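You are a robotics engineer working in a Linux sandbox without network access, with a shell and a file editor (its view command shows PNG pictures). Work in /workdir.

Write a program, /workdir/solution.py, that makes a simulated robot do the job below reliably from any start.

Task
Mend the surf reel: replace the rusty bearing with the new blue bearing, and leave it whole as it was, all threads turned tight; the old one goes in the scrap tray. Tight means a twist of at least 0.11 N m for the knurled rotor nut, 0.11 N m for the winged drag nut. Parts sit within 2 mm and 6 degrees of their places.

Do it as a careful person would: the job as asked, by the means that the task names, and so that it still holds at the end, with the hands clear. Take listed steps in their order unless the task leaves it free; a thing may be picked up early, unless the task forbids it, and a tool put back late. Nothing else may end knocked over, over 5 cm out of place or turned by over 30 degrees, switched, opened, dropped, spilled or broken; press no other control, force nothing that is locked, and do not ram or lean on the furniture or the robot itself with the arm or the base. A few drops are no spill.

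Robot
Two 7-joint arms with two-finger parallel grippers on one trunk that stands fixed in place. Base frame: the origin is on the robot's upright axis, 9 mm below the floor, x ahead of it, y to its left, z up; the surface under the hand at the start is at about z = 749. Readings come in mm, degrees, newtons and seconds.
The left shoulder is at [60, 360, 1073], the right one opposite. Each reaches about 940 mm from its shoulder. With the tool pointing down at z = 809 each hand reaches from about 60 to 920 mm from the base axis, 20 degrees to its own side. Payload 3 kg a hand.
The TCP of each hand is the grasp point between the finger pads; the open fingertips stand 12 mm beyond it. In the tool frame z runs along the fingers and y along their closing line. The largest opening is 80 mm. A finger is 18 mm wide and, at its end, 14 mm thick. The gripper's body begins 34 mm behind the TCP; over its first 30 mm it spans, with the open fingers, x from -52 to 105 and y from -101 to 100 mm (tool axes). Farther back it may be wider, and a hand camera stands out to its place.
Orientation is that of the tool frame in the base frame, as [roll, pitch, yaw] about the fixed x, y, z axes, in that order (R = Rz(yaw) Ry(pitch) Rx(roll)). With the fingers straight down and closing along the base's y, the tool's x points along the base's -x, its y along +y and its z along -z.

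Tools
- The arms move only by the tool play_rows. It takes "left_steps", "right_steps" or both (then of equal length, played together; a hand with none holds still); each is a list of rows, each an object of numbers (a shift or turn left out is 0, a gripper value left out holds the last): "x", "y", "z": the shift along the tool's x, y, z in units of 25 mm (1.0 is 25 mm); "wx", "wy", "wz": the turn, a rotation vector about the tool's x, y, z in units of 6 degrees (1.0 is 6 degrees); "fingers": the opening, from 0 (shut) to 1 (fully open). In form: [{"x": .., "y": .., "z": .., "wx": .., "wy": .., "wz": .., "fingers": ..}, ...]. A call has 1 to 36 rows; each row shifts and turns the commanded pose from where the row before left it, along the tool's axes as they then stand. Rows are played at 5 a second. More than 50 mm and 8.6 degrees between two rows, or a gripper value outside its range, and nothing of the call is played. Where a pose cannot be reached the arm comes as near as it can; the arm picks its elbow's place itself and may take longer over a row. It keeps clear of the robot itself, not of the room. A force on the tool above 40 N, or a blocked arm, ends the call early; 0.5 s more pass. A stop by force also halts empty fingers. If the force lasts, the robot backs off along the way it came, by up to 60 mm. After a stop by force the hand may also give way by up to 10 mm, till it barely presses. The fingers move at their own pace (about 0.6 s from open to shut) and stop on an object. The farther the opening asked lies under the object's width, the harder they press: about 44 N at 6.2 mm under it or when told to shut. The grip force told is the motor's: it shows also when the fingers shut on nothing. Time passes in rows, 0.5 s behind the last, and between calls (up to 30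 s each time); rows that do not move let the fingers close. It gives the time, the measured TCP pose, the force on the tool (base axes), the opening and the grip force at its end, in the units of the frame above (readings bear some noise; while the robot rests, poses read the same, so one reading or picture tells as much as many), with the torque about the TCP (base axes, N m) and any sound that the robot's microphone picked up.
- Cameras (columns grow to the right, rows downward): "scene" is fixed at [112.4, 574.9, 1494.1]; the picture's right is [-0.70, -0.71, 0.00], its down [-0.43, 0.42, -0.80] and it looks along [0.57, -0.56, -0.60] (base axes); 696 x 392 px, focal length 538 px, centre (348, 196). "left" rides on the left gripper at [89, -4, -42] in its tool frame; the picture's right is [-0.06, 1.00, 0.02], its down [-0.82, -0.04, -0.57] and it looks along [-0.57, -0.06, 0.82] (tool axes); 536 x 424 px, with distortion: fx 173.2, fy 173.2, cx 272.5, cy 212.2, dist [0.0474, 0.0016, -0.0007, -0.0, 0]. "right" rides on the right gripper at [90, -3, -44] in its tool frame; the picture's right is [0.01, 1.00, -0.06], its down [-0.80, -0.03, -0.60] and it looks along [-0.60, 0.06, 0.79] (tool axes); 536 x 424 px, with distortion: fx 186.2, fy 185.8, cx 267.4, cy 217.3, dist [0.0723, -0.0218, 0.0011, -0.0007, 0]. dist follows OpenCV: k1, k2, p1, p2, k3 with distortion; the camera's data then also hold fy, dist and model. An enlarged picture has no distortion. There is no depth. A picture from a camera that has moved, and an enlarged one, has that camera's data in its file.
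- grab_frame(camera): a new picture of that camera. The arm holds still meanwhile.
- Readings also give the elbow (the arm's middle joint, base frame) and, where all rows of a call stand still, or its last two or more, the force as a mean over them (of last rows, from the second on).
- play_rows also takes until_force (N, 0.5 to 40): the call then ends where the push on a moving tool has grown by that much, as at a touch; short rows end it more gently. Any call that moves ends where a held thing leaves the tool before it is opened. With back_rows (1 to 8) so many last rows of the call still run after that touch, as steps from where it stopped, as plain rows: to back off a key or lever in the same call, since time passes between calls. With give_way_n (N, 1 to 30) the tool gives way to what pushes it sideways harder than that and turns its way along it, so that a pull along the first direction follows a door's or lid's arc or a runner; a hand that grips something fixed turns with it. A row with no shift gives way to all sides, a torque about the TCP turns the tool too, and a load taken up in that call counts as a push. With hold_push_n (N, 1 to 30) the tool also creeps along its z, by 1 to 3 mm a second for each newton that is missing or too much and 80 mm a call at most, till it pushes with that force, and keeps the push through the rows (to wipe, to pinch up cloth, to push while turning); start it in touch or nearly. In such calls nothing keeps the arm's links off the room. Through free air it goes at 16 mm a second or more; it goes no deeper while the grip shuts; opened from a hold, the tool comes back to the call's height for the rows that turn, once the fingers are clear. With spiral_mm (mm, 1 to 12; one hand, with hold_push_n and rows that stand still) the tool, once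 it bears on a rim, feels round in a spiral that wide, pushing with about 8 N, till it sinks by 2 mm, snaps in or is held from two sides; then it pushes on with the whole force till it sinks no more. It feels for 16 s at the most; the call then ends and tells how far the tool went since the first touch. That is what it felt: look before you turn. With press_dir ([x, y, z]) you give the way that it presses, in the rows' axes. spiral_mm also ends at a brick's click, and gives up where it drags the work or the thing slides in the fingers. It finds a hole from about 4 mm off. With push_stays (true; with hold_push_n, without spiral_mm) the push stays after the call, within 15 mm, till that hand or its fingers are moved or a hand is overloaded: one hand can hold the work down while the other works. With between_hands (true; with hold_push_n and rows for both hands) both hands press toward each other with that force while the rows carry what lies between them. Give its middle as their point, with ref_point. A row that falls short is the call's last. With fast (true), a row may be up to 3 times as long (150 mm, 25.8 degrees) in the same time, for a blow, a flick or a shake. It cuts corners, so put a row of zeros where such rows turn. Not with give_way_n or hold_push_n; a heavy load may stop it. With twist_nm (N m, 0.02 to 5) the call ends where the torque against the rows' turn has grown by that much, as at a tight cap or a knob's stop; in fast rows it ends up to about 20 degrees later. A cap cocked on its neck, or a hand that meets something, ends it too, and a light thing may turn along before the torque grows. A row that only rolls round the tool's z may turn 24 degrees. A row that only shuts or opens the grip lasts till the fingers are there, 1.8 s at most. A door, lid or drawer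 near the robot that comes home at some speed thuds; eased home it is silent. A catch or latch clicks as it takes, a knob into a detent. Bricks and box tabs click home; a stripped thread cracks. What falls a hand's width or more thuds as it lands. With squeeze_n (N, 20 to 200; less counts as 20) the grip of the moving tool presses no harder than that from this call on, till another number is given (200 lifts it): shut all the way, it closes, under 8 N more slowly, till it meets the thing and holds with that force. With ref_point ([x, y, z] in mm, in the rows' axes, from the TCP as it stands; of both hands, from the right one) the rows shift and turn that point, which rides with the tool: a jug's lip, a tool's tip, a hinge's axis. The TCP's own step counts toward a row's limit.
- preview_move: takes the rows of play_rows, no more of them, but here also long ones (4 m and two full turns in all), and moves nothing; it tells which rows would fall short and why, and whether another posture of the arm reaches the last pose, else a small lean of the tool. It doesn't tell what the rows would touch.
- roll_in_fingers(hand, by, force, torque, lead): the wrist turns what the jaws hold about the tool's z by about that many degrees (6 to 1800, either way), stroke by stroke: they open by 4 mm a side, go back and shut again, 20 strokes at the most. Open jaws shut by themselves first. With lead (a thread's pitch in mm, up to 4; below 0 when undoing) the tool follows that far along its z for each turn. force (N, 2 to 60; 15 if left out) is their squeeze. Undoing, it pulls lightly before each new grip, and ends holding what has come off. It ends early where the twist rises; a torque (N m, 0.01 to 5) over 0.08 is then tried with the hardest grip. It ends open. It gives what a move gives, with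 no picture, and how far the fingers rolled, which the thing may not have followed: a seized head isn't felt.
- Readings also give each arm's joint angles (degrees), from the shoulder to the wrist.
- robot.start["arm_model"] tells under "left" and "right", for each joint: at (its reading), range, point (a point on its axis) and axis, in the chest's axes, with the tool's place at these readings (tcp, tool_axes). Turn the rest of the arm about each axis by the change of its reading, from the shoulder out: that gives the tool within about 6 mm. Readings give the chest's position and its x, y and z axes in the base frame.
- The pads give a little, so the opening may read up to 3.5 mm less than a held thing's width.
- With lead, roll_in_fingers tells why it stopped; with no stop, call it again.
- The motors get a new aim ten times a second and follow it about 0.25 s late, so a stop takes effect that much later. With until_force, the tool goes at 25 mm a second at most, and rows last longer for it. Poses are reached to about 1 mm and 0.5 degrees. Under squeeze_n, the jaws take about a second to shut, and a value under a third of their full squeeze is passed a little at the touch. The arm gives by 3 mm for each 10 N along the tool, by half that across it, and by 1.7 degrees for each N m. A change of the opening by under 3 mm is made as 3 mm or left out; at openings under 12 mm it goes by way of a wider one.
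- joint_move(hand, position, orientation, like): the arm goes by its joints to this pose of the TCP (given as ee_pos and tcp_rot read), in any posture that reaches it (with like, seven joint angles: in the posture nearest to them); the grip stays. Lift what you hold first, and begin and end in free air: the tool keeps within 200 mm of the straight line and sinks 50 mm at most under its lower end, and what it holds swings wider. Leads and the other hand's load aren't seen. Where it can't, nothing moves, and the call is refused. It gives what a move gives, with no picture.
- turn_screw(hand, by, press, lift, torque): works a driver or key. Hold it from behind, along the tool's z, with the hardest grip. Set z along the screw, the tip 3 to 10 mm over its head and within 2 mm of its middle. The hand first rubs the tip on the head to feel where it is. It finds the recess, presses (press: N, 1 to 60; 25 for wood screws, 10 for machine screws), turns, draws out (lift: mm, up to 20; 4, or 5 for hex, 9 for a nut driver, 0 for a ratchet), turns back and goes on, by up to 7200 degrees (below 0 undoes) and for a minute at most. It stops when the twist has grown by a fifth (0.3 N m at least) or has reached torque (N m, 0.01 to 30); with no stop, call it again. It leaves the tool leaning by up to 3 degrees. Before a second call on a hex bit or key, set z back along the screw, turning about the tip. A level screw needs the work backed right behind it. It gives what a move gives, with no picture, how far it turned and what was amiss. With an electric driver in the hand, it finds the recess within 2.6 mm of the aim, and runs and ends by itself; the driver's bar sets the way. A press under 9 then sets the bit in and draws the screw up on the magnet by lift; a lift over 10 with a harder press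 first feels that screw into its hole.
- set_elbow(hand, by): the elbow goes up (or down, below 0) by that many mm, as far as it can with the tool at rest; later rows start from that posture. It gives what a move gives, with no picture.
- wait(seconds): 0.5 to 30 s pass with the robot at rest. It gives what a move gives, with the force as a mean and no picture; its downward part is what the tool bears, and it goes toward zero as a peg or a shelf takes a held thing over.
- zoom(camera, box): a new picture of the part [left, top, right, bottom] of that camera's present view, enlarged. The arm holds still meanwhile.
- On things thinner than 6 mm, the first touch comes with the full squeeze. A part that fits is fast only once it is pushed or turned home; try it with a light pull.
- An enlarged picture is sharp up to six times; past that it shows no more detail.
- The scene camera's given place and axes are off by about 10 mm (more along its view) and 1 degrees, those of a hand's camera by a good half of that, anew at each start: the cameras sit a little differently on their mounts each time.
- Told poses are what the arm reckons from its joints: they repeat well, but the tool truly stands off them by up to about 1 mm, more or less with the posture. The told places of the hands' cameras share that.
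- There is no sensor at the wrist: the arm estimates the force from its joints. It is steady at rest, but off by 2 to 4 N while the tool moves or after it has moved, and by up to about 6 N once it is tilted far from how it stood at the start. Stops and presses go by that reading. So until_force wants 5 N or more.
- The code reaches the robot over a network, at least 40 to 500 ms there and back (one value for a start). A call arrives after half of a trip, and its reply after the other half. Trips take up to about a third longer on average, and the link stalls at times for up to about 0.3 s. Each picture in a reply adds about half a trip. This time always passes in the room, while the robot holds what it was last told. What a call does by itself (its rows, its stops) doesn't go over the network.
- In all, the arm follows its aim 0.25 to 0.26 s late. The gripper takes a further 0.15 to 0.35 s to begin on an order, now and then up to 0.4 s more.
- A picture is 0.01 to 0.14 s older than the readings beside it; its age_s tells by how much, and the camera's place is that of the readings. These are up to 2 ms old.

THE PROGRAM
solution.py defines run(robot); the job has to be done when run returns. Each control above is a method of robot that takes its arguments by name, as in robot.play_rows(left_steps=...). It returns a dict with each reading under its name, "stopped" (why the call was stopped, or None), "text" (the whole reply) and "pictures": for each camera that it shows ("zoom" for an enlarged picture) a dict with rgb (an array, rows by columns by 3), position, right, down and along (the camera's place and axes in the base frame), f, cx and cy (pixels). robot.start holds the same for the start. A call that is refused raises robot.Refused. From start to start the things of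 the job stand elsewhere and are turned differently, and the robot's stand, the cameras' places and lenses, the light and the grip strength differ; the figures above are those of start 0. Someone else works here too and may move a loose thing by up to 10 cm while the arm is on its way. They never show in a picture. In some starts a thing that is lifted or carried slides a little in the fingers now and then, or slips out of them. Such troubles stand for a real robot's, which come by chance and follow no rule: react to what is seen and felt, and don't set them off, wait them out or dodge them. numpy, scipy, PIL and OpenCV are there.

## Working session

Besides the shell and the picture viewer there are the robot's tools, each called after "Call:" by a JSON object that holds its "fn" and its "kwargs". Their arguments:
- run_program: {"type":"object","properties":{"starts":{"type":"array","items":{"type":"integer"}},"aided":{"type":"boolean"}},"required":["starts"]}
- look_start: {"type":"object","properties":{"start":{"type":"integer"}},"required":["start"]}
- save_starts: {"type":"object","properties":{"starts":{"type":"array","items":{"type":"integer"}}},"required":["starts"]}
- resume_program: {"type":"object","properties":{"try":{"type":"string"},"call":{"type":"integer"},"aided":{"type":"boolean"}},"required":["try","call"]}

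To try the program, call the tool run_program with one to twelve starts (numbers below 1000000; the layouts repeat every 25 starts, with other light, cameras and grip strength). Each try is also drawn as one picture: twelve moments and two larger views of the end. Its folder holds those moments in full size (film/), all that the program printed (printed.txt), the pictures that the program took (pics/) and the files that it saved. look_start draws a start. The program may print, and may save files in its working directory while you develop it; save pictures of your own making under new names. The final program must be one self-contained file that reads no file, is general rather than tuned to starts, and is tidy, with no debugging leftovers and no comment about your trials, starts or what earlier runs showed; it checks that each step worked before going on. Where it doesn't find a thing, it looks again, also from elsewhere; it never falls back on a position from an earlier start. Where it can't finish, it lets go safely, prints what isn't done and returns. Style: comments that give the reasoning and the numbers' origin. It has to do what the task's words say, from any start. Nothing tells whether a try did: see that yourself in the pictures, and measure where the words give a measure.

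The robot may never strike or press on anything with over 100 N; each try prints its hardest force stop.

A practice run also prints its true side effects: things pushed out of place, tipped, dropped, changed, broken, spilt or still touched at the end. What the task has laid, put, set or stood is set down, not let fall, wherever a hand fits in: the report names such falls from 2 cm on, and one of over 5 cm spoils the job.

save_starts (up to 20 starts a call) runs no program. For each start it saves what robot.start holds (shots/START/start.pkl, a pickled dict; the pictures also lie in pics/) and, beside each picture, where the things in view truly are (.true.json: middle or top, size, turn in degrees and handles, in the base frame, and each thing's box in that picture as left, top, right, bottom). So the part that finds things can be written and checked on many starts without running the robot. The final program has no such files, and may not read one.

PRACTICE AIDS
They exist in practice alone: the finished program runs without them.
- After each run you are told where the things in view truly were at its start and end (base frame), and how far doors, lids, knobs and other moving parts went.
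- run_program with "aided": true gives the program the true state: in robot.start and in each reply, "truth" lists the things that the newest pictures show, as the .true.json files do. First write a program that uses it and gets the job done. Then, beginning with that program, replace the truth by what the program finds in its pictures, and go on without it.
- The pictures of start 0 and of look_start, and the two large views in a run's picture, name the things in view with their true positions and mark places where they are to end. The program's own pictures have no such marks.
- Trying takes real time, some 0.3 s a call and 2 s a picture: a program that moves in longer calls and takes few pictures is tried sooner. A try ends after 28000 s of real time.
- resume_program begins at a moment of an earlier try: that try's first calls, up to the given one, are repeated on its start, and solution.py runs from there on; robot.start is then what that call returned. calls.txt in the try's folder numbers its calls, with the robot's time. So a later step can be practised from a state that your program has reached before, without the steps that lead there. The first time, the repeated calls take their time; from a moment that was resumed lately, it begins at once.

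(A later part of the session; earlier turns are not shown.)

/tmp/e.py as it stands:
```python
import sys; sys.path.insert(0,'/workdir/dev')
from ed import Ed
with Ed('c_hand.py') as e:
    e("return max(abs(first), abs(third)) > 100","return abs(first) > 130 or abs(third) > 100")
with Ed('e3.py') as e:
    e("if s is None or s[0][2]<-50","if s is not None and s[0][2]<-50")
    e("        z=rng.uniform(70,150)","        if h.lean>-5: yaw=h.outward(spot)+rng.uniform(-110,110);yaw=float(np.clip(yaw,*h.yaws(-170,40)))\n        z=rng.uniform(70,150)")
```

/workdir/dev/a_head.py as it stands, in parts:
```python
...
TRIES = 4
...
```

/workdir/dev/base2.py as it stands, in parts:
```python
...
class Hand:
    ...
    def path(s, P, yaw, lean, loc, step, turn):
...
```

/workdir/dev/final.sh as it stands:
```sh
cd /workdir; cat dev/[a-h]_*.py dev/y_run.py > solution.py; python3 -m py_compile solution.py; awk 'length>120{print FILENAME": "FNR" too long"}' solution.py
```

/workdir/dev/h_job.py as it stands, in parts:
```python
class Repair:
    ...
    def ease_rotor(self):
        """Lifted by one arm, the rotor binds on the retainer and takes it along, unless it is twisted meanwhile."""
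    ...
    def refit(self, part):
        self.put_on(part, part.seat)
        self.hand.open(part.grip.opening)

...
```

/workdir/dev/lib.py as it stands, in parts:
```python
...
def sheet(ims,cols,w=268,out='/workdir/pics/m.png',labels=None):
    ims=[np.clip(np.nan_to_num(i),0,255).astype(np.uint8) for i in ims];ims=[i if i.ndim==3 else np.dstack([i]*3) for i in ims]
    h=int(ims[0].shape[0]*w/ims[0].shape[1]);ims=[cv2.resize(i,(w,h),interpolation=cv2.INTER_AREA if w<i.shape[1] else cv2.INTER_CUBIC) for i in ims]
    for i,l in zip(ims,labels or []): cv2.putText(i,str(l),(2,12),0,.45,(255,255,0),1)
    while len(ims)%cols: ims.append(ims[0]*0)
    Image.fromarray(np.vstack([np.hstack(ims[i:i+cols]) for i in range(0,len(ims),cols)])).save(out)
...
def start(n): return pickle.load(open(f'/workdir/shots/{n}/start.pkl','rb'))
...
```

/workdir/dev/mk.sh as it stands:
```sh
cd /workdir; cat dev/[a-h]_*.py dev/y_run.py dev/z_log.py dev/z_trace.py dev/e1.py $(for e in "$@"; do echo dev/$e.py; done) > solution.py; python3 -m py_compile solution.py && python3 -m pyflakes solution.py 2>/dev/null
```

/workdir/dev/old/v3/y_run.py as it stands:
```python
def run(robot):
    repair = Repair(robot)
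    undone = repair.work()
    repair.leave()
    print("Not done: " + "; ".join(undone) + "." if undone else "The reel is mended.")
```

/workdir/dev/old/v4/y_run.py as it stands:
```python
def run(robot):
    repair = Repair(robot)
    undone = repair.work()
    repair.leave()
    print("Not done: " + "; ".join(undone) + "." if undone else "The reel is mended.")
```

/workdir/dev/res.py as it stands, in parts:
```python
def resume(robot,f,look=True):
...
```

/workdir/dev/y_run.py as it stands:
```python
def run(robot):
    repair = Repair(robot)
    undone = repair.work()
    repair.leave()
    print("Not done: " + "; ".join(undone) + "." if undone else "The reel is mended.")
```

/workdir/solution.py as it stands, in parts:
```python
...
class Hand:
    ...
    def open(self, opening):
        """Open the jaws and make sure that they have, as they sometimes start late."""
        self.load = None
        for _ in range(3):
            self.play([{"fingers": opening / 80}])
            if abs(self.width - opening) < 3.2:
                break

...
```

Call:
{"fn": "run_program", "kwargs": {"starts": [12,13,20,37,38,63]}}

```text
start 12: the program ran to its end; ended at 2088 s after 1001 calls; force stops 0; side effects: none; picture: runs/106_start12/film.png
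truly, at the start (base frame, mm): blue bearing middle [494.0, 7.0, 740.0], turned 108.0 degrees; surf reel rotor middle [655.0, -91.0, 847.0], turned -96.0 degrees; surf reel spool middle [646.0, -90.0, 867.0], turned -96.0 degrees; winged drag nut middle [646.0, -90.0, 901.0], turned 25.0 degrees; scrap tray top [763.0, 38.0, 738.0], turned 61.0 degrees; red pawl middle [619.0, 196.0, 738.0], turned 21.0 degrees; bronze click wheel middle [604.0, 319.0, 738.0], turned -47.0 degrees; red pawl middle [705.0, 217.0, 738.0], turned -12.0 degrees; pawl spring middle [688.0, 144.0, 738.0], turned 149.0 degrees; pawl spring middle [698.0, 306.0, 738.0], turned 154.0 degrees; wooden grip middle [675.0, 443.0, 747.0], turned -114.0 degrees; fly reel spool middle [805.0, 259.0, 754.0], turned -80.0 degrees; gear cover middle [571.0, -554.0, 753.0], turned -80.0 degrees
truly, at the end (base frame, mm): surf reel rotor middle [654.0, -91.0, 847.0], turned -96.0 degrees; surf reel spool middle [647.0, -90.0, 867.0], turned -103.0 degrees; winged drag nut middle [646.0, -90.0, 901.0], turned 162.0 degrees; rusty bearing middle [761.0, 38.0, 744.0], turned -55.0 degrees; scrap tray top [763.0, 38.0, 738.0], turned 61.0 degrees; gear bridge middle [441.0, -557.0, 771.0], turned -19.0 degrees; brass drive gear middle [391.0, -657.0, 739.0], turned -109.0 degrees
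axis [646.  -89.7 735.6] slack 0.11 -6.0 right
wrench . . . yaw 154 [ 22.  31.  12. 115. -96.  50. -43.]
!! 1176.6 14 rotor stopped in row 8 (right hand): the held thing left
wrench *9 *1 *3 *0 *15 *1 . . yaw 138 [ -4.  47.  48. 108. -98.  80. -44.]
The reel is mended.
0:31 1:19 2:179 3:32 4:22 5:32 6:32 7:392 8:48 9:39 10:83 11:19 12:149 13:62 14:130 15:401 16:31 17:36 18:57 19:58 20:180 21:24 22:7

start 13: the program ran to its end; ended at 2055 s after 1013 calls; force stops 0; side effects: none; picture: runs/106_start13/film.png
truly, at the start (base frame, mm): blue bearing middle [669.0, 155.0, 743.0], turned 139.0 degrees; surf reel rotor middle [793.0, 126.0, 849.0], turned -85.0 degrees; surf reel spool middle [785.0, 125.0, 869.0], turned -85.0 degrees; winged drag nut middle [785.0, 125.0, 903.0], turned -85.0 degrees; scrap tray top [805.0, -20.0, 741.0], turned -65.0 degrees; red pawl middle [691.0, 392.0, 741.0], turned 82.0 degrees; red pawl middle [707.0, 445.0, 741.0], turned -45.0 degrees; bronze click wheel middle [713.0, 497.0, 741.0], turned -52.0 degrees; wooden grip middle [696.0, 572.0, 750.0], turned -139.0 degrees; gear bridge middle [667.0, -360.0, 774.0], turned -64.0 degrees; pawl spring middle [802.0, 440.0, 741.0], turned -109.0 degrees
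truly, at the end (base frame, mm): bearing retainer middle [785.0, 125.0, 833.0], turned -86.0 degrees; surf reel rotor middle [793.0, 126.0, 849.0], turned -86.0 degrees; clicker gear middle [785.0, 125.0, 861.0], turned -72.0 degrees; red spool shim middle [785.0, 125.0, 867.0], turned -87.0 degrees; surf reel spool middle [784.0, 125.0, 870.0], turned -85.0 degrees; knurled rotor nut middle [785.0, 125.0, 850.0], turned -173.0 degrees; winged drag nut middle [785.0, 125.0, 903.0], turned 161.0 degrees; rusty bearing middle [803.0, -23.0, 747.0], turned -79.0 degrees; scrap tray top [806.0, -20.0, 741.0], turned -65.0 degrees
axis [784.5 124.2 737.8] slack 0.00 4.5 left
!! 206.4 02 nut stopped in row 10 (left hand): the held thing left
wrench . . . yaw -130 [ 12.  54.  24.  78. -85.  71. -58.]
!! 1176.5 14 rotor stopped in row 5 (left hand): the held thing left 
wrench *1 *1 *1 *22 *0 *0 . . yaw -147 [   1.   51.   32.   90. -101.   60.  -59.]
The reel is mended.
0:32 1:18 2:167 3:42 4:22 5:32 6:32 7:394 8:49 9:43 10:79 11:19 12:156 13:55 14:126 15:405 16:29 17:38 18:44 19:46 20:175 21:20 22:7

start 20: the program ran to its end; ended at 1911 s after 963 calls; force stops 0; side effects: none; picture: runs/106_start20/film.png
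truly, at the start (base frame, mm): blue bearing middle [388.0, 111.0, 752.0], turned 52.0 degrees; surf reel rotor middle [594.0, 75.0, 859.0], turned -87.0 degrees; surf reel spool middle [586.0, 75.0, 879.0], turned -87.0 degrees; winged drag nut middle [586.0, 75.0, 913.0], turned -87.0 degrees; scrap tray top [558.0, -75.0, 751.0], turned -109.0 degrees
truly, at the end (base frame, mm): surf reel rotor middle [594.0, 76.0, 859.0], turned -87.0 degrees; surf reel spool middle [585.0, 75.0, 879.0], turned -90.0 degrees; winged drag nut middle [586.0, 75.0, 913.0], turned 0.0 degrees; rusty bearing middle [557.0, -76.0, 756.0], turned -88.0 degrees; scrap tray top [558.0, -75.0, 751.0], turned -109.0 degrees; brass drive gear middle [419.0, -491.0, 752.0], turned -130.0 degrees; twin grip handle middle [515.0, -666.0, 762.0], turned -128.0 degrees
axis [585.6  74.9 747.2] slack 0.21 3.0 left
wrench . . . yaw -140 [ 25.  29.  18. 118. -82.  63. -40.]
wrench *13 *9 *5 *0 *1 *4 . . yaw -158 [ -13.   36.   53.  126. -109.   68.  -44.]
The reel is mended.
0:30 1:43 2:152 3:32 4:20 5:36 6:31 7:382 8:48 9:37 10:76 11:71 12:76 13:55 14:56 15:404 16:29 17:54 18:42 19:44 20:160 21:19 22:10

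start 37: the program ran to its end; ended at 2108 s after 1045 calls; force stops 0; side effects: none; picture: runs/106_start37/film.png
truly, at the start (base frame, mm): blue bearing middle [494.0, 7.0, 740.0], turned 108.0 degrees; surf reel rotor middle [655.0, -91.0, 847.0], turned -96.0 degrees; surf reel spool middle [646.0, -90.0, 867.0], turned -96.0 degrees; winged drag nut middle [646.0, -90.0, 901.0], turned 25.0 degrees; scrap tray top [763.0, 38.0, 738.0], turned 61.0 degrees; red pawl middle [619.0, 196.0, 738.0], turned 21.0 degrees; bronze click wheel middle [604.0, 319.0, 738.0], turned -47.0 degrees
truly, at the end (base frame, mm): surf reel rotor middle [654.0, -91.0, 847.0], turned -96.0 degrees; surf reel spool middle [646.0, -90.0, 867.0], turned -99.0 degrees; winged drag nut middle [646.0, -90.0, 901.0], turned 179.0 degrees; rusty bearing middle [761.0, 37.0, 744.0], turned -55.0 degrees; scrap tray top [763.0, 38.0, 738.0], turned 61.0 degrees; gear bridge middle [440.0, -557.0, 771.0], turned -19.0 degrees; brass drive gear middle [391.0, -658.0, 739.0], turned -109.0 degrees
axis [646.3 -90.6 735.4] slack 0.04 -6.0 right
wrench . . . yaw 154 [ 18.  32.  16. 115. -97.  52. -44.]
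!! 1569.1 15 nut stopped in row 12 (right hand): the held thing lef
!! 1597.1 15 nut stopped in row 9 (right hand): the held thing left
wrench *1 *1 *15 *1 *1 *7 . . yaw 136 [ -2.  46.  46. 108. -96.  80. -44.]
The reel is mended.
0:30 1:21 2:186 3:36 4:23 5:34 6:31 7:384 8:52 9:42 10:85 11:19 12:160 13:54 14:59 15:472 16:32 17:41 18:55 19:57 20:178 21:24 22:7

start 38: the program ran to its end; ended at 1959 s after 977 calls; force stops 0; side effects: none; picture: runs/106_start38/film.png
truly, at the start (base frame, mm): blue bearing middle [669.0, 155.0, 743.0], turned 139.0 degrees; surf reel rotor middle [793.0, 125.0, 849.0], turned -85.0 degrees; surf reel spool middle [785.0, 125.0, 869.0], turned -85.0 degrees; winged drag nut middle [785.0, 125.0, 903.0], turned -85.0 degrees; scrap tray top [805.0, -20.0, 741.0], turned -65.0 degrees
truly, at the end (base frame, mm): blue bearing middle [785.0, 125.0, 831.0], turned 174.0 degrees; bearing retainer middle [785.0, 125.0, 833.0], turned -129.0 degrees; surf reel rotor middle [793.0, 126.0, 849.0], turned -85.0 degrees; red spool shim middle [785.0, 124.0, 867.0], turned -134.0 degrees; surf reel spool middle [785.0, 125.0, 870.0], turned -87.0 degrees; knurled rotor nut middle [785.0, 125.0, 850.0], turned 156.0 degrees; winged drag nut middle [785.0, 125.0, 903.0], turned 163.0 degrees; rusty bearing middle [802.0, -20.0, 747.0], turned -69.0 degrees; scrap tray top [805.0, -20.0, 741.0], turned -65.0 degrees
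axis [784.  124.4 738. ] slack 0.14 4.5 left
wrench . . . yaw -131 [ 17.  52.  15.  79. -80.  66. -58.]
wrench . *0 . *1 *1 *0 . . yaw -147 [ 18.  46.   9.  89. -88.  48. -58.]
The reel is mended.
0:34 1:17 2:162 3:32 4:24 5:32 6:36 7:378 8:48 9:37 10:75 11:19 12:150 13:52 14:54 15:416 16:29 17:37 18:46 19:51 20:176 21:19 22:7

start 63: the program ran to its end; ended at 1931 s after 964 calls; force stops 0; side effects: none; picture: runs/106_start63/film.png
truly, at the start (base frame, mm): blue bearing middle [669.0, 155.0, 743.0], turned 139.0 degrees; surf reel rotor middle [793.0, 125.0, 849.0], turned -85.0 degrees; surf reel spool middle [785.0, 125.0, 869.0], turned -85.0 degrees; winged drag nut middle [785.0, 125.0, 903.0], turned -85.0 degrees; scrap tray top [805.0, -20.0, 741.0], turned -65.0 degrees; gear bridge middle [667.0, -360.0, 774.0], turned -64.0 degrees
truly, at the end (base frame, mm): blue bearing middle [785.0, 125.0, 831.0], turned 174.0 degrees; bearing retainer middle [785.0, 125.0, 833.0], turned -65.0 degrees; surf reel rotor middle [793.0, 126.0, 849.0], turned -85.0 degrees; clicker gear middle [785.0, 124.0, 861.0], turned -76.0 degrees; red spool shim middle [785.0, 124.0, 866.0], turned -136.0 degrees; surf reel spool middle [785.0, 125.0, 869.0], turned -91.0 degrees; knurled rotor nut middle [785.0, 125.0, 850.0], turned 141.0 degrees; winged drag nut middle [785.0, 125.0, 903.0], turned 118.0 degrees; rusty bearing middle [800.0, -21.0, 747.0], turned -67.0 degrees; scrap tray top [806.0, -20.0, 741.0], turned -65.0 degrees
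axis [784.4 124.3 737.2] slack 0.11 4.5 left
wrench . . . yaw -131 [ 16.  53.  17.  79. -80.  67. -58.]
wrench *9 *3 *14 *2 . *0 . . yaw -146 [  6.  49.  24.  89. -96.  56. -58.]
The reel is mended.
0:32 1:19 2:153 3:33 4:23 5:32 6:31 7:379 8:48 9:39 10:78 11:18 12:151 13:48 14:54 15:410 16:31 17:35 18:45 19:47 20:174 21:20 22:7
```

```bash
cd /workdir; cp solution.py dev/old/solution_106.py; ls runs/105_start12/pics | grep png | tr '\n' ' '; cat runs/105_start12/pics/005_zoom.json | tr -d '\n '; cat > /tmp/v.py <<'E'
import sys;sys.path.insert(0,'/workdir/dev')
from lib import *
F=sorted(glob.glob('/workdir/runs/105_start12/pics/*.png'),key=lambda f:int(os.path.basename(f).split('_')[0]))[3:]
L=[l.split() for l in open('/workdir/runs/105_start12/calls.txt')];L=[l for l in L if l[3] in('zoom','grab_frame')]
print(len(F),len(L))
a,b=map(int,sys.argv[1:3])
S=[(l,f) for l,f in zip(L,F) if a<=int(l[0])<=b]
sheet([np.array(Image.open(f).convert('RGB')) for l,f in S],8,200,labels=[l[0]+' '+l[1] for l,f in S])
E
python3 /tmp/v.py 380 600
```

```text
000_left.png 000_right.png 000_scene.png 005_zoom.png 009_zoom.png 012_zoom.png 016_zoom.png 019_zoom.png 023_zoom.png 027_zoom.png 030_right.png 034_right.png 038_right.png 041_zoom.png 045_zoom.png 048_zoom.png 056_right.png 059_zoom.png 063_zoom.png 1077_zoom.png 1080_zoom.png 1090_zoom.png 1093_zoom.png 1137_zoom.png 1140_zoom.png 1156_zoom.png 1159_zoom.png 1170_zoom.png 1173_zoom.png 1176_zoom.png 1179_zoom.png 1194_zoom.png 1197_zoom.png 1219_zoom.png 1222_zoom.png 1240_zoom.png 1243_zoom.png 1328_zoom.png 1331_zoom.png 1334_zoom.png 1337_zoom.png 1340_zoom.png 1343_zoom.png 1349_zoom.png 1352_zoom.png 1355_left.png 159_right.png 197_right.png 212_right.png 229_right.png 232_zoom.png 235_zoom.png 249_zoom.png 252_zoom.png 275_zoom.png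 278_zoom.png 291_zoom.png 294_zoom.png 430_right.png 434_zoom.png 437_zoom.png 453_zoom.png 456_zoom.png 468_zoom.png 471_zoom.png 488_zoom.png 491_zoom.png 501_zoom.png 504_zoom.png 516_zoom.png 519_zoom.png 534_zoom.png 537_zoom.png 547_zoom.png 550_zoom.png 559_zoom.png 562_zoom.png 572_zoom.png 575_zoom.png 584_zoom.png 587_zoom.png 597_zoom.png 600_zoom.png 610_zoom.png 613_zoom.png 622_zoom.png 625_zoom.png 635_right.png 638_zoom.png 642_zoom.png 645_right.png 659_right.png 698_zoom.png 701_zoom.png 704_right.png 709_zoom.png 712_zoom.png 715_zoom.png 729_zoom.png 732_zoom.png 735_right.png 738_zoom.png 741_zoom.png 744_right.png 749_zoom.png 752_zoom.png 755_left.png 772_zoom.png 775_zoom.png 789_zoom.png 792_zoom.png 795_left.png 800_zoom.png 803_zoom.png 816_zoom.png 819_zoom.png 822_right.png 825_zoom.png 829_zoom.png 868_zoom.png 872_zoom.png 892_zoom.png 895_zoom.png 898_right.png 916_zoom.png 919_zoom.png 937_zoom.png 941_zoom.png 959_zoom.png 962_zoom.png {"position":[553.0,-86.7,1080.7],"right":[-0.0444,0.9982,0.0387],"down":[0.8186,0.0141,0.5742],"along":[0.5727,0.0572,-0.8178],"f":576.4,"cx":306.7,"cy":299.4,"age_s":0.05}127 127
```

View /workdir/pics/m.png

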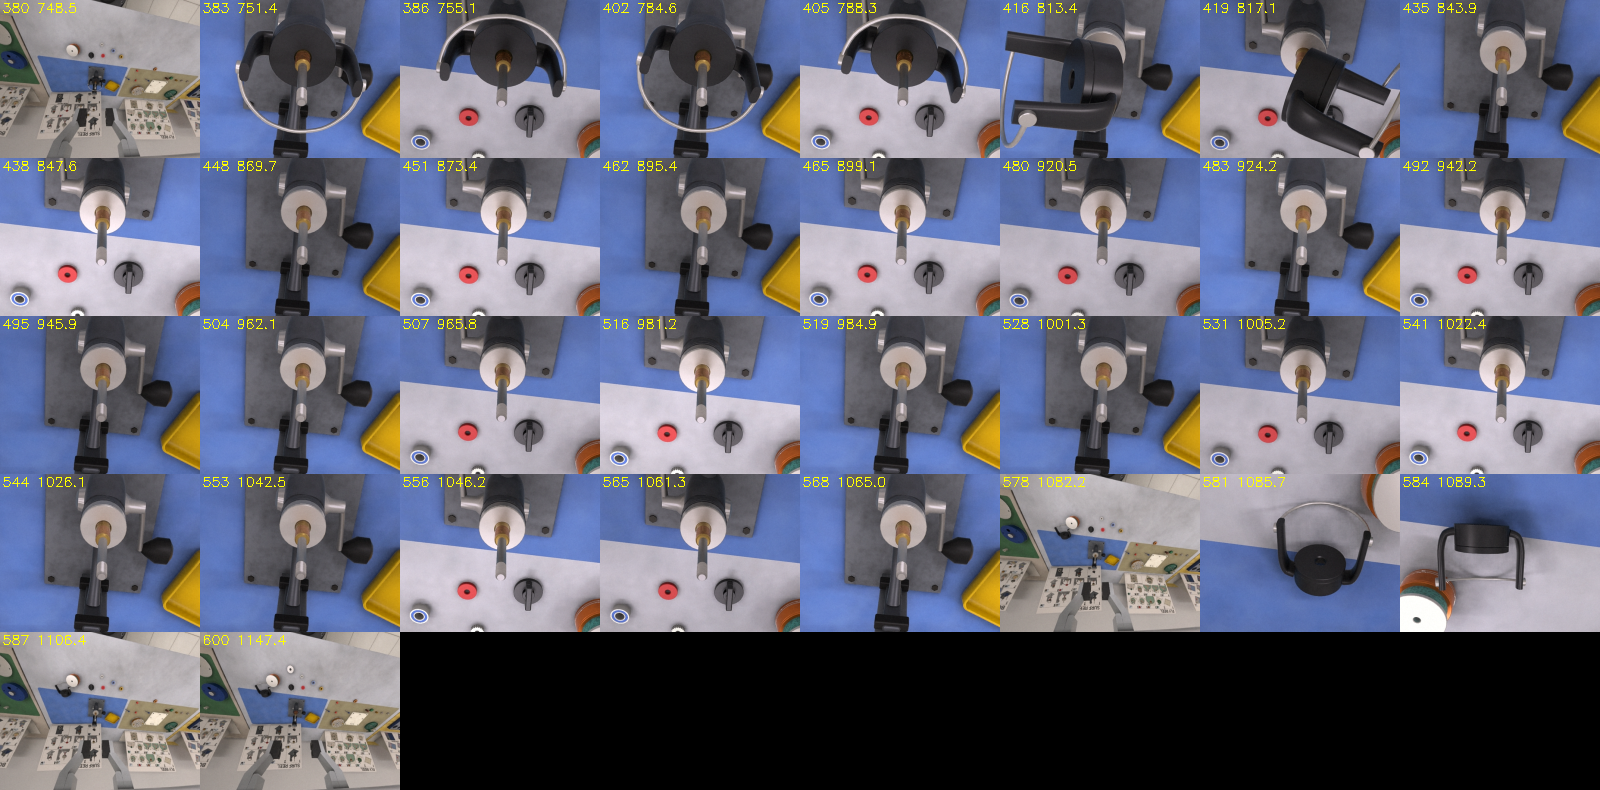

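```bash
cd /workdir; cat > solution.py <<'E'
def run(robot):
    print([l for l in robot.start['text'].split('\n') if 'stop' in l or 'right_ee' in l or 'right_width' in l])
E
sed -n 386,436p runs/105_start12/calls.txt | awk '{printf "%s:%s ", $1,$2}'
```

```text
386:755.1 387:760.9 388:762.2 389:766.6 390:767.5 391:768.9 392:769.8 393:770.6 394:771.5 395:772.3 396:773.5 397:777.8 398:781.1 399:782.4 400:783.4 401:784.4 402:784.6 403:787.1 404:788.1 405:788.3 406:794.2 407:795.1 408:799.5 409:801.0 410:802.2 411:806.5 412:810.1 413:811.2 414:812.2 415:813.3 416:813.4 417:815.9 418:817.0 419:817.1 420:820.5 421:821.4 422:825.7 423:826.5 424:828.5 425:829.4 426:831.4 427:832.2 428:834.1 429:835.5 430:836.4 431:838.0 432:839.1 433:842.7 434:843.8 435:843.9 436:846.4 
```

Call:
{"fn": "resume_program", "kwargs": {"try": "105_start12", "call": 419}}

```text
start 12: the program ran to its end; ended at 817 s after 0 calls; force stops 0; side effects: none; picture: runs/107_start12/film.png
truly, at the start (base frame, mm): blue bearing middle [494.0, 7.0, 740.0], turned 108.0 degrees; surf reel rotor middle [655.0, -91.0, 847.0], turned -96.0 degrees; surf reel spool middle [646.0, -90.0, 867.0], turned -96.0 degrees; winged drag nut middle [646.0, -90.0, 901.0], turned 25.0 degrees; scrap tray top [763.0, 38.0, 738.0], turned 61.0 degrees; red pawl middle [619.0, 196.0, 738.0], turned 21.0 degrees; bronze click wheel middle [604.0, 319.0, 738.0], turned -47.0 degrees; red pawl middle [705.0, 217.0, 738.0], turned -12.0 degrees; pawl spring middle [688.0, 144.0, 738.0], turned 149.0 degrees; pawl spring middle [698.0, 306.0, 738.0], turned 154.0 degrees; wooden grip middle [675.0, 443.0, 747.0], turned -114.0 degrees; fly reel spool middle [805.0, 259.0, 754.0], turned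 -80.0 degrees; gear cover middle [571.0, -554.0, 753.0], turned -80.0 degrees
truly, at the end (base frame, mm): blue bearing middle [494.0, 7.0, 740.0], turned 108.0 degrees; bearing retainer middle [646.0, -90.0, 830.0], turned -96.0 degrees; surf reel rotor middle [647.0, -115.0, 887.0], turned -110.0 degrees; clicker gear middle [466.0, -59.0, 737.0], turned -179.0 degrees; red spool shim middle [526.0, -50.0, 737.0], turned 179.0 degrees; surf reel spool middle [496.0, -209.0, 759.0], turned -91.0 degrees; knurled rotor nut middle [526.0, 60.0, 741.0], turned 38.0 degrees; winged drag nut middle [526.0, -120.0, 744.0], turned 0.0 degrees; scrap tray top [763.0, 38.0, 738.0], turned 61.0 degrees; scrap tray middle [763.0, 38.0, 745.0], turned 61.0 degrees; pawl spring middle [688.0, 144.0, 738.0], turned 149.0 degrees; surf reel leaflet middle [939.0, -256.0, 867.0], turned -88.0 degrees; red pawl middle [619.0, 196.0, 738.0], turned 21.0 degrees; red pawl middle [705.0, 217.0, 738.0], turned -12.0 degrees
[]
```

Call:
{"fn": "resume_program", "kwargs": {"try": "105_start12", "call": 578}}

```text
start 12: the program ran to its end; ended at 1082 s after 0 calls; force stops 0; side effects: none; picture: runs/108_start12/film.png
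truly, at the start (base frame, mm): blue bearing middle [494.0, 7.0, 740.0], turned 108.0 degrees; surf reel rotor middle [655.0, -91.0, 847.0], turned -96.0 degrees; surf reel spool middle [646.0, -90.0, 867.0], turned -96.0 degrees; winged drag nut middle [646.0, -90.0, 901.0], turned 25.0 degrees; scrap tray top [763.0, 38.0, 738.0], turned 61.0 degrees; red pawl middle [619.0, 196.0, 738.0], turned 21.0 degrees; bronze click wheel middle [604.0, 319.0, 738.0], turned -47.0 degrees; red pawl middle [705.0, 217.0, 738.0], turned -12.0 degrees; pawl spring middle [688.0, 144.0, 738.0], turned 149.0 degrees; pawl spring middle [698.0, 306.0, 738.0], turned 154.0 degrees; wooden grip middle [675.0, 443.0, 747.0], turned -114.0 degrees; fly reel spool middle [805.0, 259.0, 754.0], turned -80.0 degrees; gear cover middle [571.0, -554.0, 753.0], turned -80.0 degrees
truly, at the end (base frame, mm): blue bearing middle [494.0, 7.0, 740.0], turned 108.0 degrees; bearing retainer middle [646.0, -90.0, 830.0], turned -95.0 degrees; surf reel rotor middle [543.0, -269.0, 757.0], turned 87.0 degrees; clicker gear middle [466.0, -59.0, 737.0], turned -179.0 degrees; red spool shim middle [526.0, -50.0, 737.0], turned 179.0 degrees; surf reel spool middle [489.0, -209.0, 759.0], turned -94.0 degrees; knurled rotor nut middle [526.0, 60.0, 741.0], turned 38.0 degrees; winged drag nut middle [526.0, -120.0, 744.0], turned 0.0 degrees; scrap tray top [763.0, 38.0, 738.0], turned 61.0 degrees
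[]
```

```bash
cd /workdir; python3 /tmp/v.py 630 880; sed -n 600,760p runs/105_start12/calls.txt | awk '{printf "%s:%.1f ", $1,$2-p; p=$2}'
```

```text
127 127
600:1147.4 601:5.8 602:1.2 603:2.9 604:2.8 605:2.3 606:0.9 607:1.9 608:0.8 609:1.3 610:0.8 611:0.9 612:0.8 613:0.9 614:0.8 615:0.9 616:1.0 617:2.8 618:2.6 619:2.6 620:2.7 621:2.1 622:0.8 623:1.3 624:2.6 625:2.7 626:2.6 627:2.7 628:2.6 629:2.7 630:2.6 631:2.6 632:4.5 633:7.9 634:2.0 635:1.2 636:4.3 637:1.0 638:0.2 639:2.5 640:1.0 641:0.2 642:3.3 643:1.0 644:0.2 645:0.9 646:4.5 647:4.0 648:1.8 649:0.2 650:1.1 651:1.0 652:0.2 653:2.5 654:1.0 655:0.2 656:6.7 657:1.4 658:7.9 659:1.4 660:1.3 661:1.2 662:3.8 663:0.9 664:3.8 665:4.0 666:1.1 667:1.0 668:0.2 669:2.5 670:1.0 671:0.2 672:6.3 673:1.0 674:0.2 675:2.0 676:1.0 677:0.2 678:2.5 679:1.0 680:0.2 681:6.2 682:1.1 683:0.1 684:0.9 685:5.3 686:4.2 687:1.1 688:0.1 689:2.5 690:1.1 691:0.1 692:6.2 693:1.1 694:0.1 695:3.0 696:1.2 697:7.5 698:0.8 699:2.0 700:1.3 701:1.0 702:1.3 703:1.6 704:7.3 705:7.8 706:2.1 707:1.2 708:4.9 709:1.0 710:0.2 711:2.5 712:1.1 713:0.1 714:2.1 715:0.8 716:7.9 717:1.4 718:1.2 719:1.3 720:7.2 721:7.7 722:2.0 723:1.3 724:2.0 725:1.1 726:0.1 727:2.5 728:1.1 729:0.1 730:6.2 731:1.1 732:0.1 733:0.9 734:4.3 735:4.8 736:1.8 737:0.1 738:2.6 739:1.0 740:0.1 741:7.0 742:0.8 743:7.9 744:0.8 745:0.9 746:0.9 747:1.4 748:1.2 749:1.3 750:0.8 751:2.1 752:1.0 753:0.2 754:2.5 755:1.0 756:0.2 757:6.4 758:1.1 759:0.1 760:2.0 
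```

View /workdir/pics/m.png

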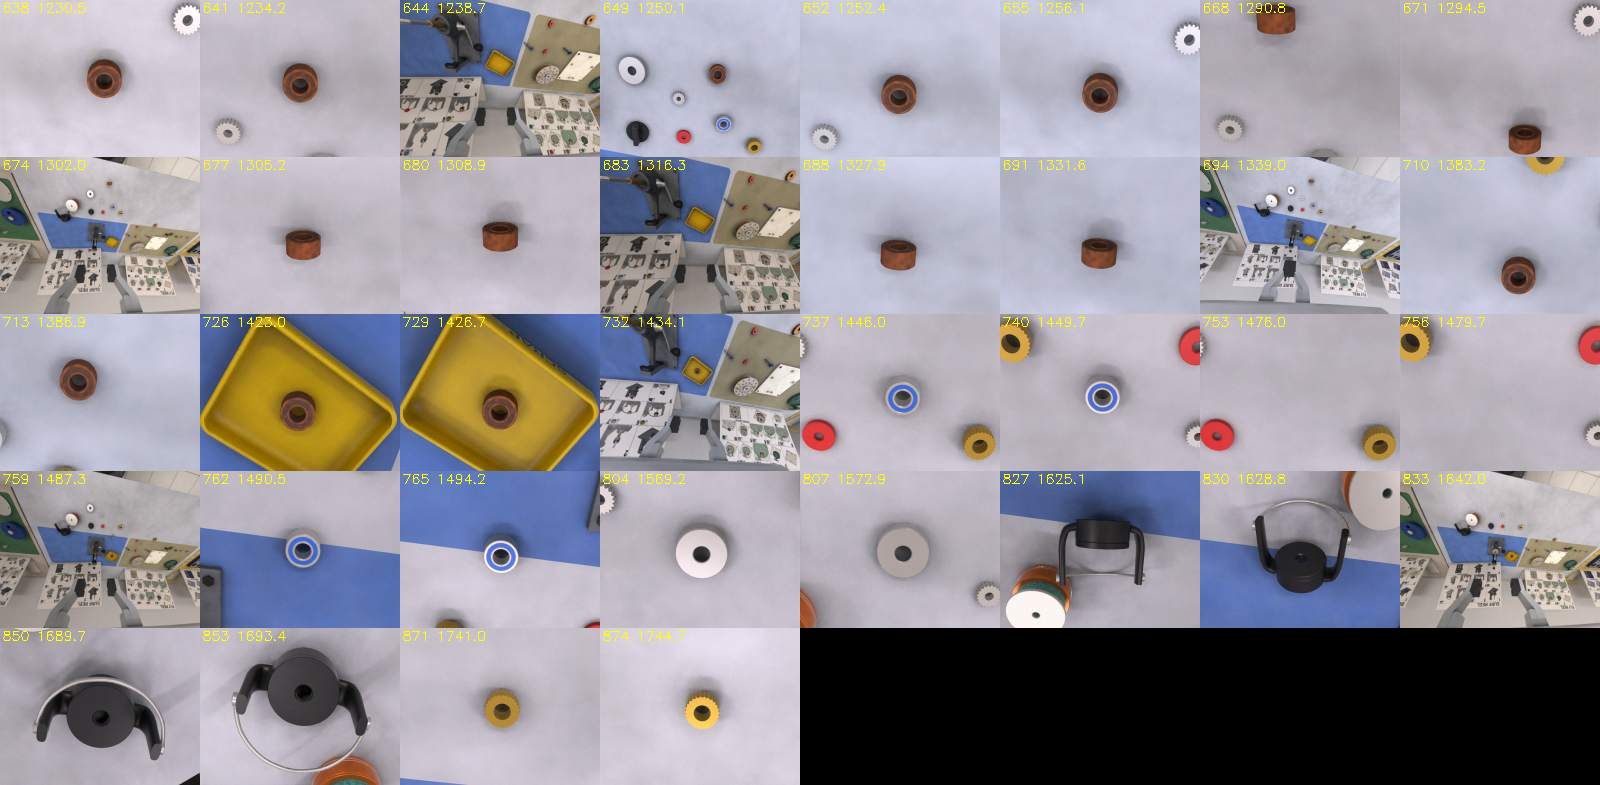

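```bash
cd /workdir; sed -n 765,895p runs/105_start12/calls.txt | awk '{printf "%s:%.1f ", $1,$2-p; p=$2}'; cat > dev/e13.py <<'E'
def run(robot):
    if robot.start['clock']<1000:
        job=resume(robot,'/workdir/runs/106_start12/state08.pk')
        global TRIES;TRIES=1
        try: job.ease_rotor()
        except Stuck as e: print(e)
    else:
        job=resume(robot,'/workdir/runs/106_start12/state14.pk')
        job.rotor.place=np.array([543.,-269,job.axis[2]])
        job.refit(job.rotor)
E
sh dev/mk.sh res e13
```

```text
765:1494.2 766:7.7 767:0.9 768:7.8 769:1.5 770:1.2 771:1.3 772:4.8 773:1.6 774:1.9 775:3.2 776:0.8 777:1.8 778:1.4 779:1.4 780:1.5 781:1.4 782:0.9 783:1.2 784:6.5 785:1.2 786:2.9 787:1.6 788:1.6 789:1.3 790:1.0 791:1.1 792:1.0 793:1.1 794:1.0 795:1.1 796:1.0 797:1.1 798:0.8 799:1.1 800:0.8 801:1.1 802:4.2 803:1.1 804:0.1 805:2.5 806:1.1 807:0.1 808:2.6 809:4.4 810:5.6 811:1.3 812:7.8 813:0.9 814:0.8 815:1.5 816:1.9 817:1.3 818:6.0 819:1.7 820:2.0 821:3.6 822:1.0 823:3.3 824:1.2 825:4.1 826:1.1 827:0.1 828:2.5 829:1.1 830:0.1 831:12.0 832:1.1 833:0.1 834:3.2 835:1.0 836:7.3 837:2.2 838:1.2 839:1.1 840:1.2 841:2.4 842:6.4 843:7.9 844:2.0 845:1.3 846:2.2 847:2.6 848:4.5 849:1.0 850:0.2 851:2.5 852:1.1 853:0.1 854:11.7 855:1.1 856:7.8 857:0.9 858:0.8 859:0.9 860:1.4 861:1.1 862:1.2 863:6.9 864:1.6 865:0.9 866:2.0 867:4.6 868:1.1 869:2.4 870:1.1 871:0.1 872:2.5 873:1.1 874:0.1 875:6.8 876:1.1 877:7.8 878:0.9 879:1.3 880:1.2 881:1.3 882:6.9 883:1.7 884:2.1 885:3.5 886:0.9 887:1.2 888:1.7 889:1.2 890:2.5 891:1.0 892:0.2 893:2.5 894:1.0 895:0.1 
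```

Call:
{"fn": "resume_program", "kwargs": {"try": "105_start12", "call": 419}}

```text
start 12: the program ran to its end; ended at 913 s after 59 calls; force stops 0; side effects: none; picture: runs/109_start12/film.png
truly, at the start (base frame, mm): blue bearing middle [494.0, 7.0, 740.0], turned 108.0 degrees; surf reel rotor middle [655.0, -91.0, 847.0], turned -96.0 degrees; surf reel spool middle [646.0, -90.0, 867.0], turned -96.0 degrees; winged drag nut middle [646.0, -90.0, 901.0], turned 25.0 degrees; scrap tray top [763.0, 38.0, 738.0], turned 61.0 degrees; red pawl middle [619.0, 196.0, 738.0], turned 21.0 degrees; bronze click wheel middle [604.0, 319.0, 738.0], turned -47.0 degrees; red pawl middle [705.0, 217.0, 738.0], turned -12.0 degrees; pawl spring middle [688.0, 144.0, 738.0], turned 149.0 degrees; pawl spring middle [698.0, 306.0, 738.0], turned 154.0 degrees; wooden grip middle [675.0, 443.0, 747.0], turned -114.0 degrees; fly reel spool middle [805.0, 259.0, 754.0], turned -80.0 degrees; gear cover middle [571.0, -554.0, 753.0], turned -80.0 degrees
truly, at the end (base frame, mm): blue bearing middle [494.0, 7.0, 740.0], turned 108.0 degrees; bearing retainer middle [646.0, -90.0, 830.0], turned -96.0 degrees; surf reel rotor middle [818.0, -437.0, 757.0], turned 176.0 degrees; clicker gear middle [466.0, -59.0, 737.0], turned -179.0 degrees; red spool shim middle [526.0, -50.0, 737.0], turned 179.0 degrees; surf reel spool middle [496.0, -209.0, 759.0], turned -91.0 degrees; knurled rotor nut middle [526.0, 60.0, 741.0], turned 38.0 degrees; winged drag nut middle [526.0, -120.0, 744.0], turned 0.0 degrees; rusty bearing middle [646.0, -90.0, 828.0], turned -96.0 degrees; scrap tray top [763.0, 38.0, 738.0], turned 61.0 degrees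; scrap tray middle [763.0, 38.0, 745.0], turned 61.0 degrees; pawl spring middle [688.0, 144.0, 738.0], turned 149.0 degrees; red pawl middle [619.0, 196.0, 738.0], turned 21.0 degrees; surf reel leaflet middle [939.0, -256.0, 867.0], turned -88.0 degrees; fly reel spool middle [805.0, 259.0, 754.0], turned -80.0 degrees; bronze click wheel middle [604.0, 319.0, 738.0], turned -47.0 degrees
the rotor can't be turned
```

Call:
{"fn": "resume_program", "kwargs": {"try": "105_start12", "call": 830}}

```text
start 12: the program ran to its end; ended at 1815 s after 77 calls; force stops 0; side effects: none; picture: runs/110_start12/film.png
truly, at the start (base frame, mm): blue bearing middle [494.0, 7.0, 740.0], turned 108.0 degrees; surf reel rotor middle [655.0, -91.0, 847.0], turned -96.0 degrees; surf reel spool middle [646.0, -90.0, 867.0], turned -96.0 degrees; winged drag nut middle [646.0, -90.0, 901.0], turned 25.0 degrees; scrap tray top [763.0, 38.0, 738.0], turned 61.0 degrees; red pawl middle [619.0, 196.0, 738.0], turned 21.0 degrees; bronze click wheel middle [604.0, 319.0, 738.0], turned -47.0 degrees; red pawl middle [705.0, 217.0, 738.0], turned -12.0 degrees; pawl spring middle [688.0, 144.0, 738.0], turned 149.0 degrees; pawl spring middle [698.0, 306.0, 738.0], turned 154.0 degrees; wooden grip middle [675.0, 443.0, 747.0], turned -114.0 degrees; fly reel spool middle [805.0, 259.0, 754.0], turned -80.0 degrees; gear cover middle [571.0, -554.0, 753.0], turned -80.0 degrees
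truly, at the end (base frame, mm): blue bearing middle [494.0, 7.0, 740.0], turned 108.0 degrees; bearing retainer middle [647.0, -90.0, 830.0], turned -95.0 degrees; surf reel rotor middle [655.0, -91.0, 847.0], turned -97.0 degrees; clicker gear middle [466.0, -59.0, 737.0], turned -179.0 degrees; red spool shim middle [526.0, -50.0, 737.0], turned 179.0 degrees; surf reel spool middle [489.0, -209.0, 759.0], turned -94.0 degrees; knurled rotor nut middle [526.0, 60.0, 741.0], turned 38.0 degrees; winged drag nut middle [526.0, -120.0, 744.0], turned 0.0 degrees; rusty bearing middle [418.0, -4.0, 740.0], turned -66.0 degrees; scrap tray top [777.0, 33.0, 738.0], turned 73.0 degrees; scrap tray middle [777.0, 33.0, 745.0], turned 73.0 degrees; pawl spring middle [688.0, 144.0, 738.0], turned 149.0 degrees; fly reel spool middle [805.0, 259.0, 754.0], turned -80.0 degrees; red pawl middle [619.0, 196.0, 738.0], turned 21.0 degrees; pawl spring middle [698.0, 306.0, 738.0], turned 154.0 degrees; fly reel leaflet middle [1044.0, 383.0, 867.0], turned -96.0 degrees
```

```bash
cd /workdir; sh dev/final.sh; cp solution.py dev/old/solution_111.py; md5sum solution.py
```

```text
5b365d87851c26db3d64368aa438b2ee  solution.py
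```

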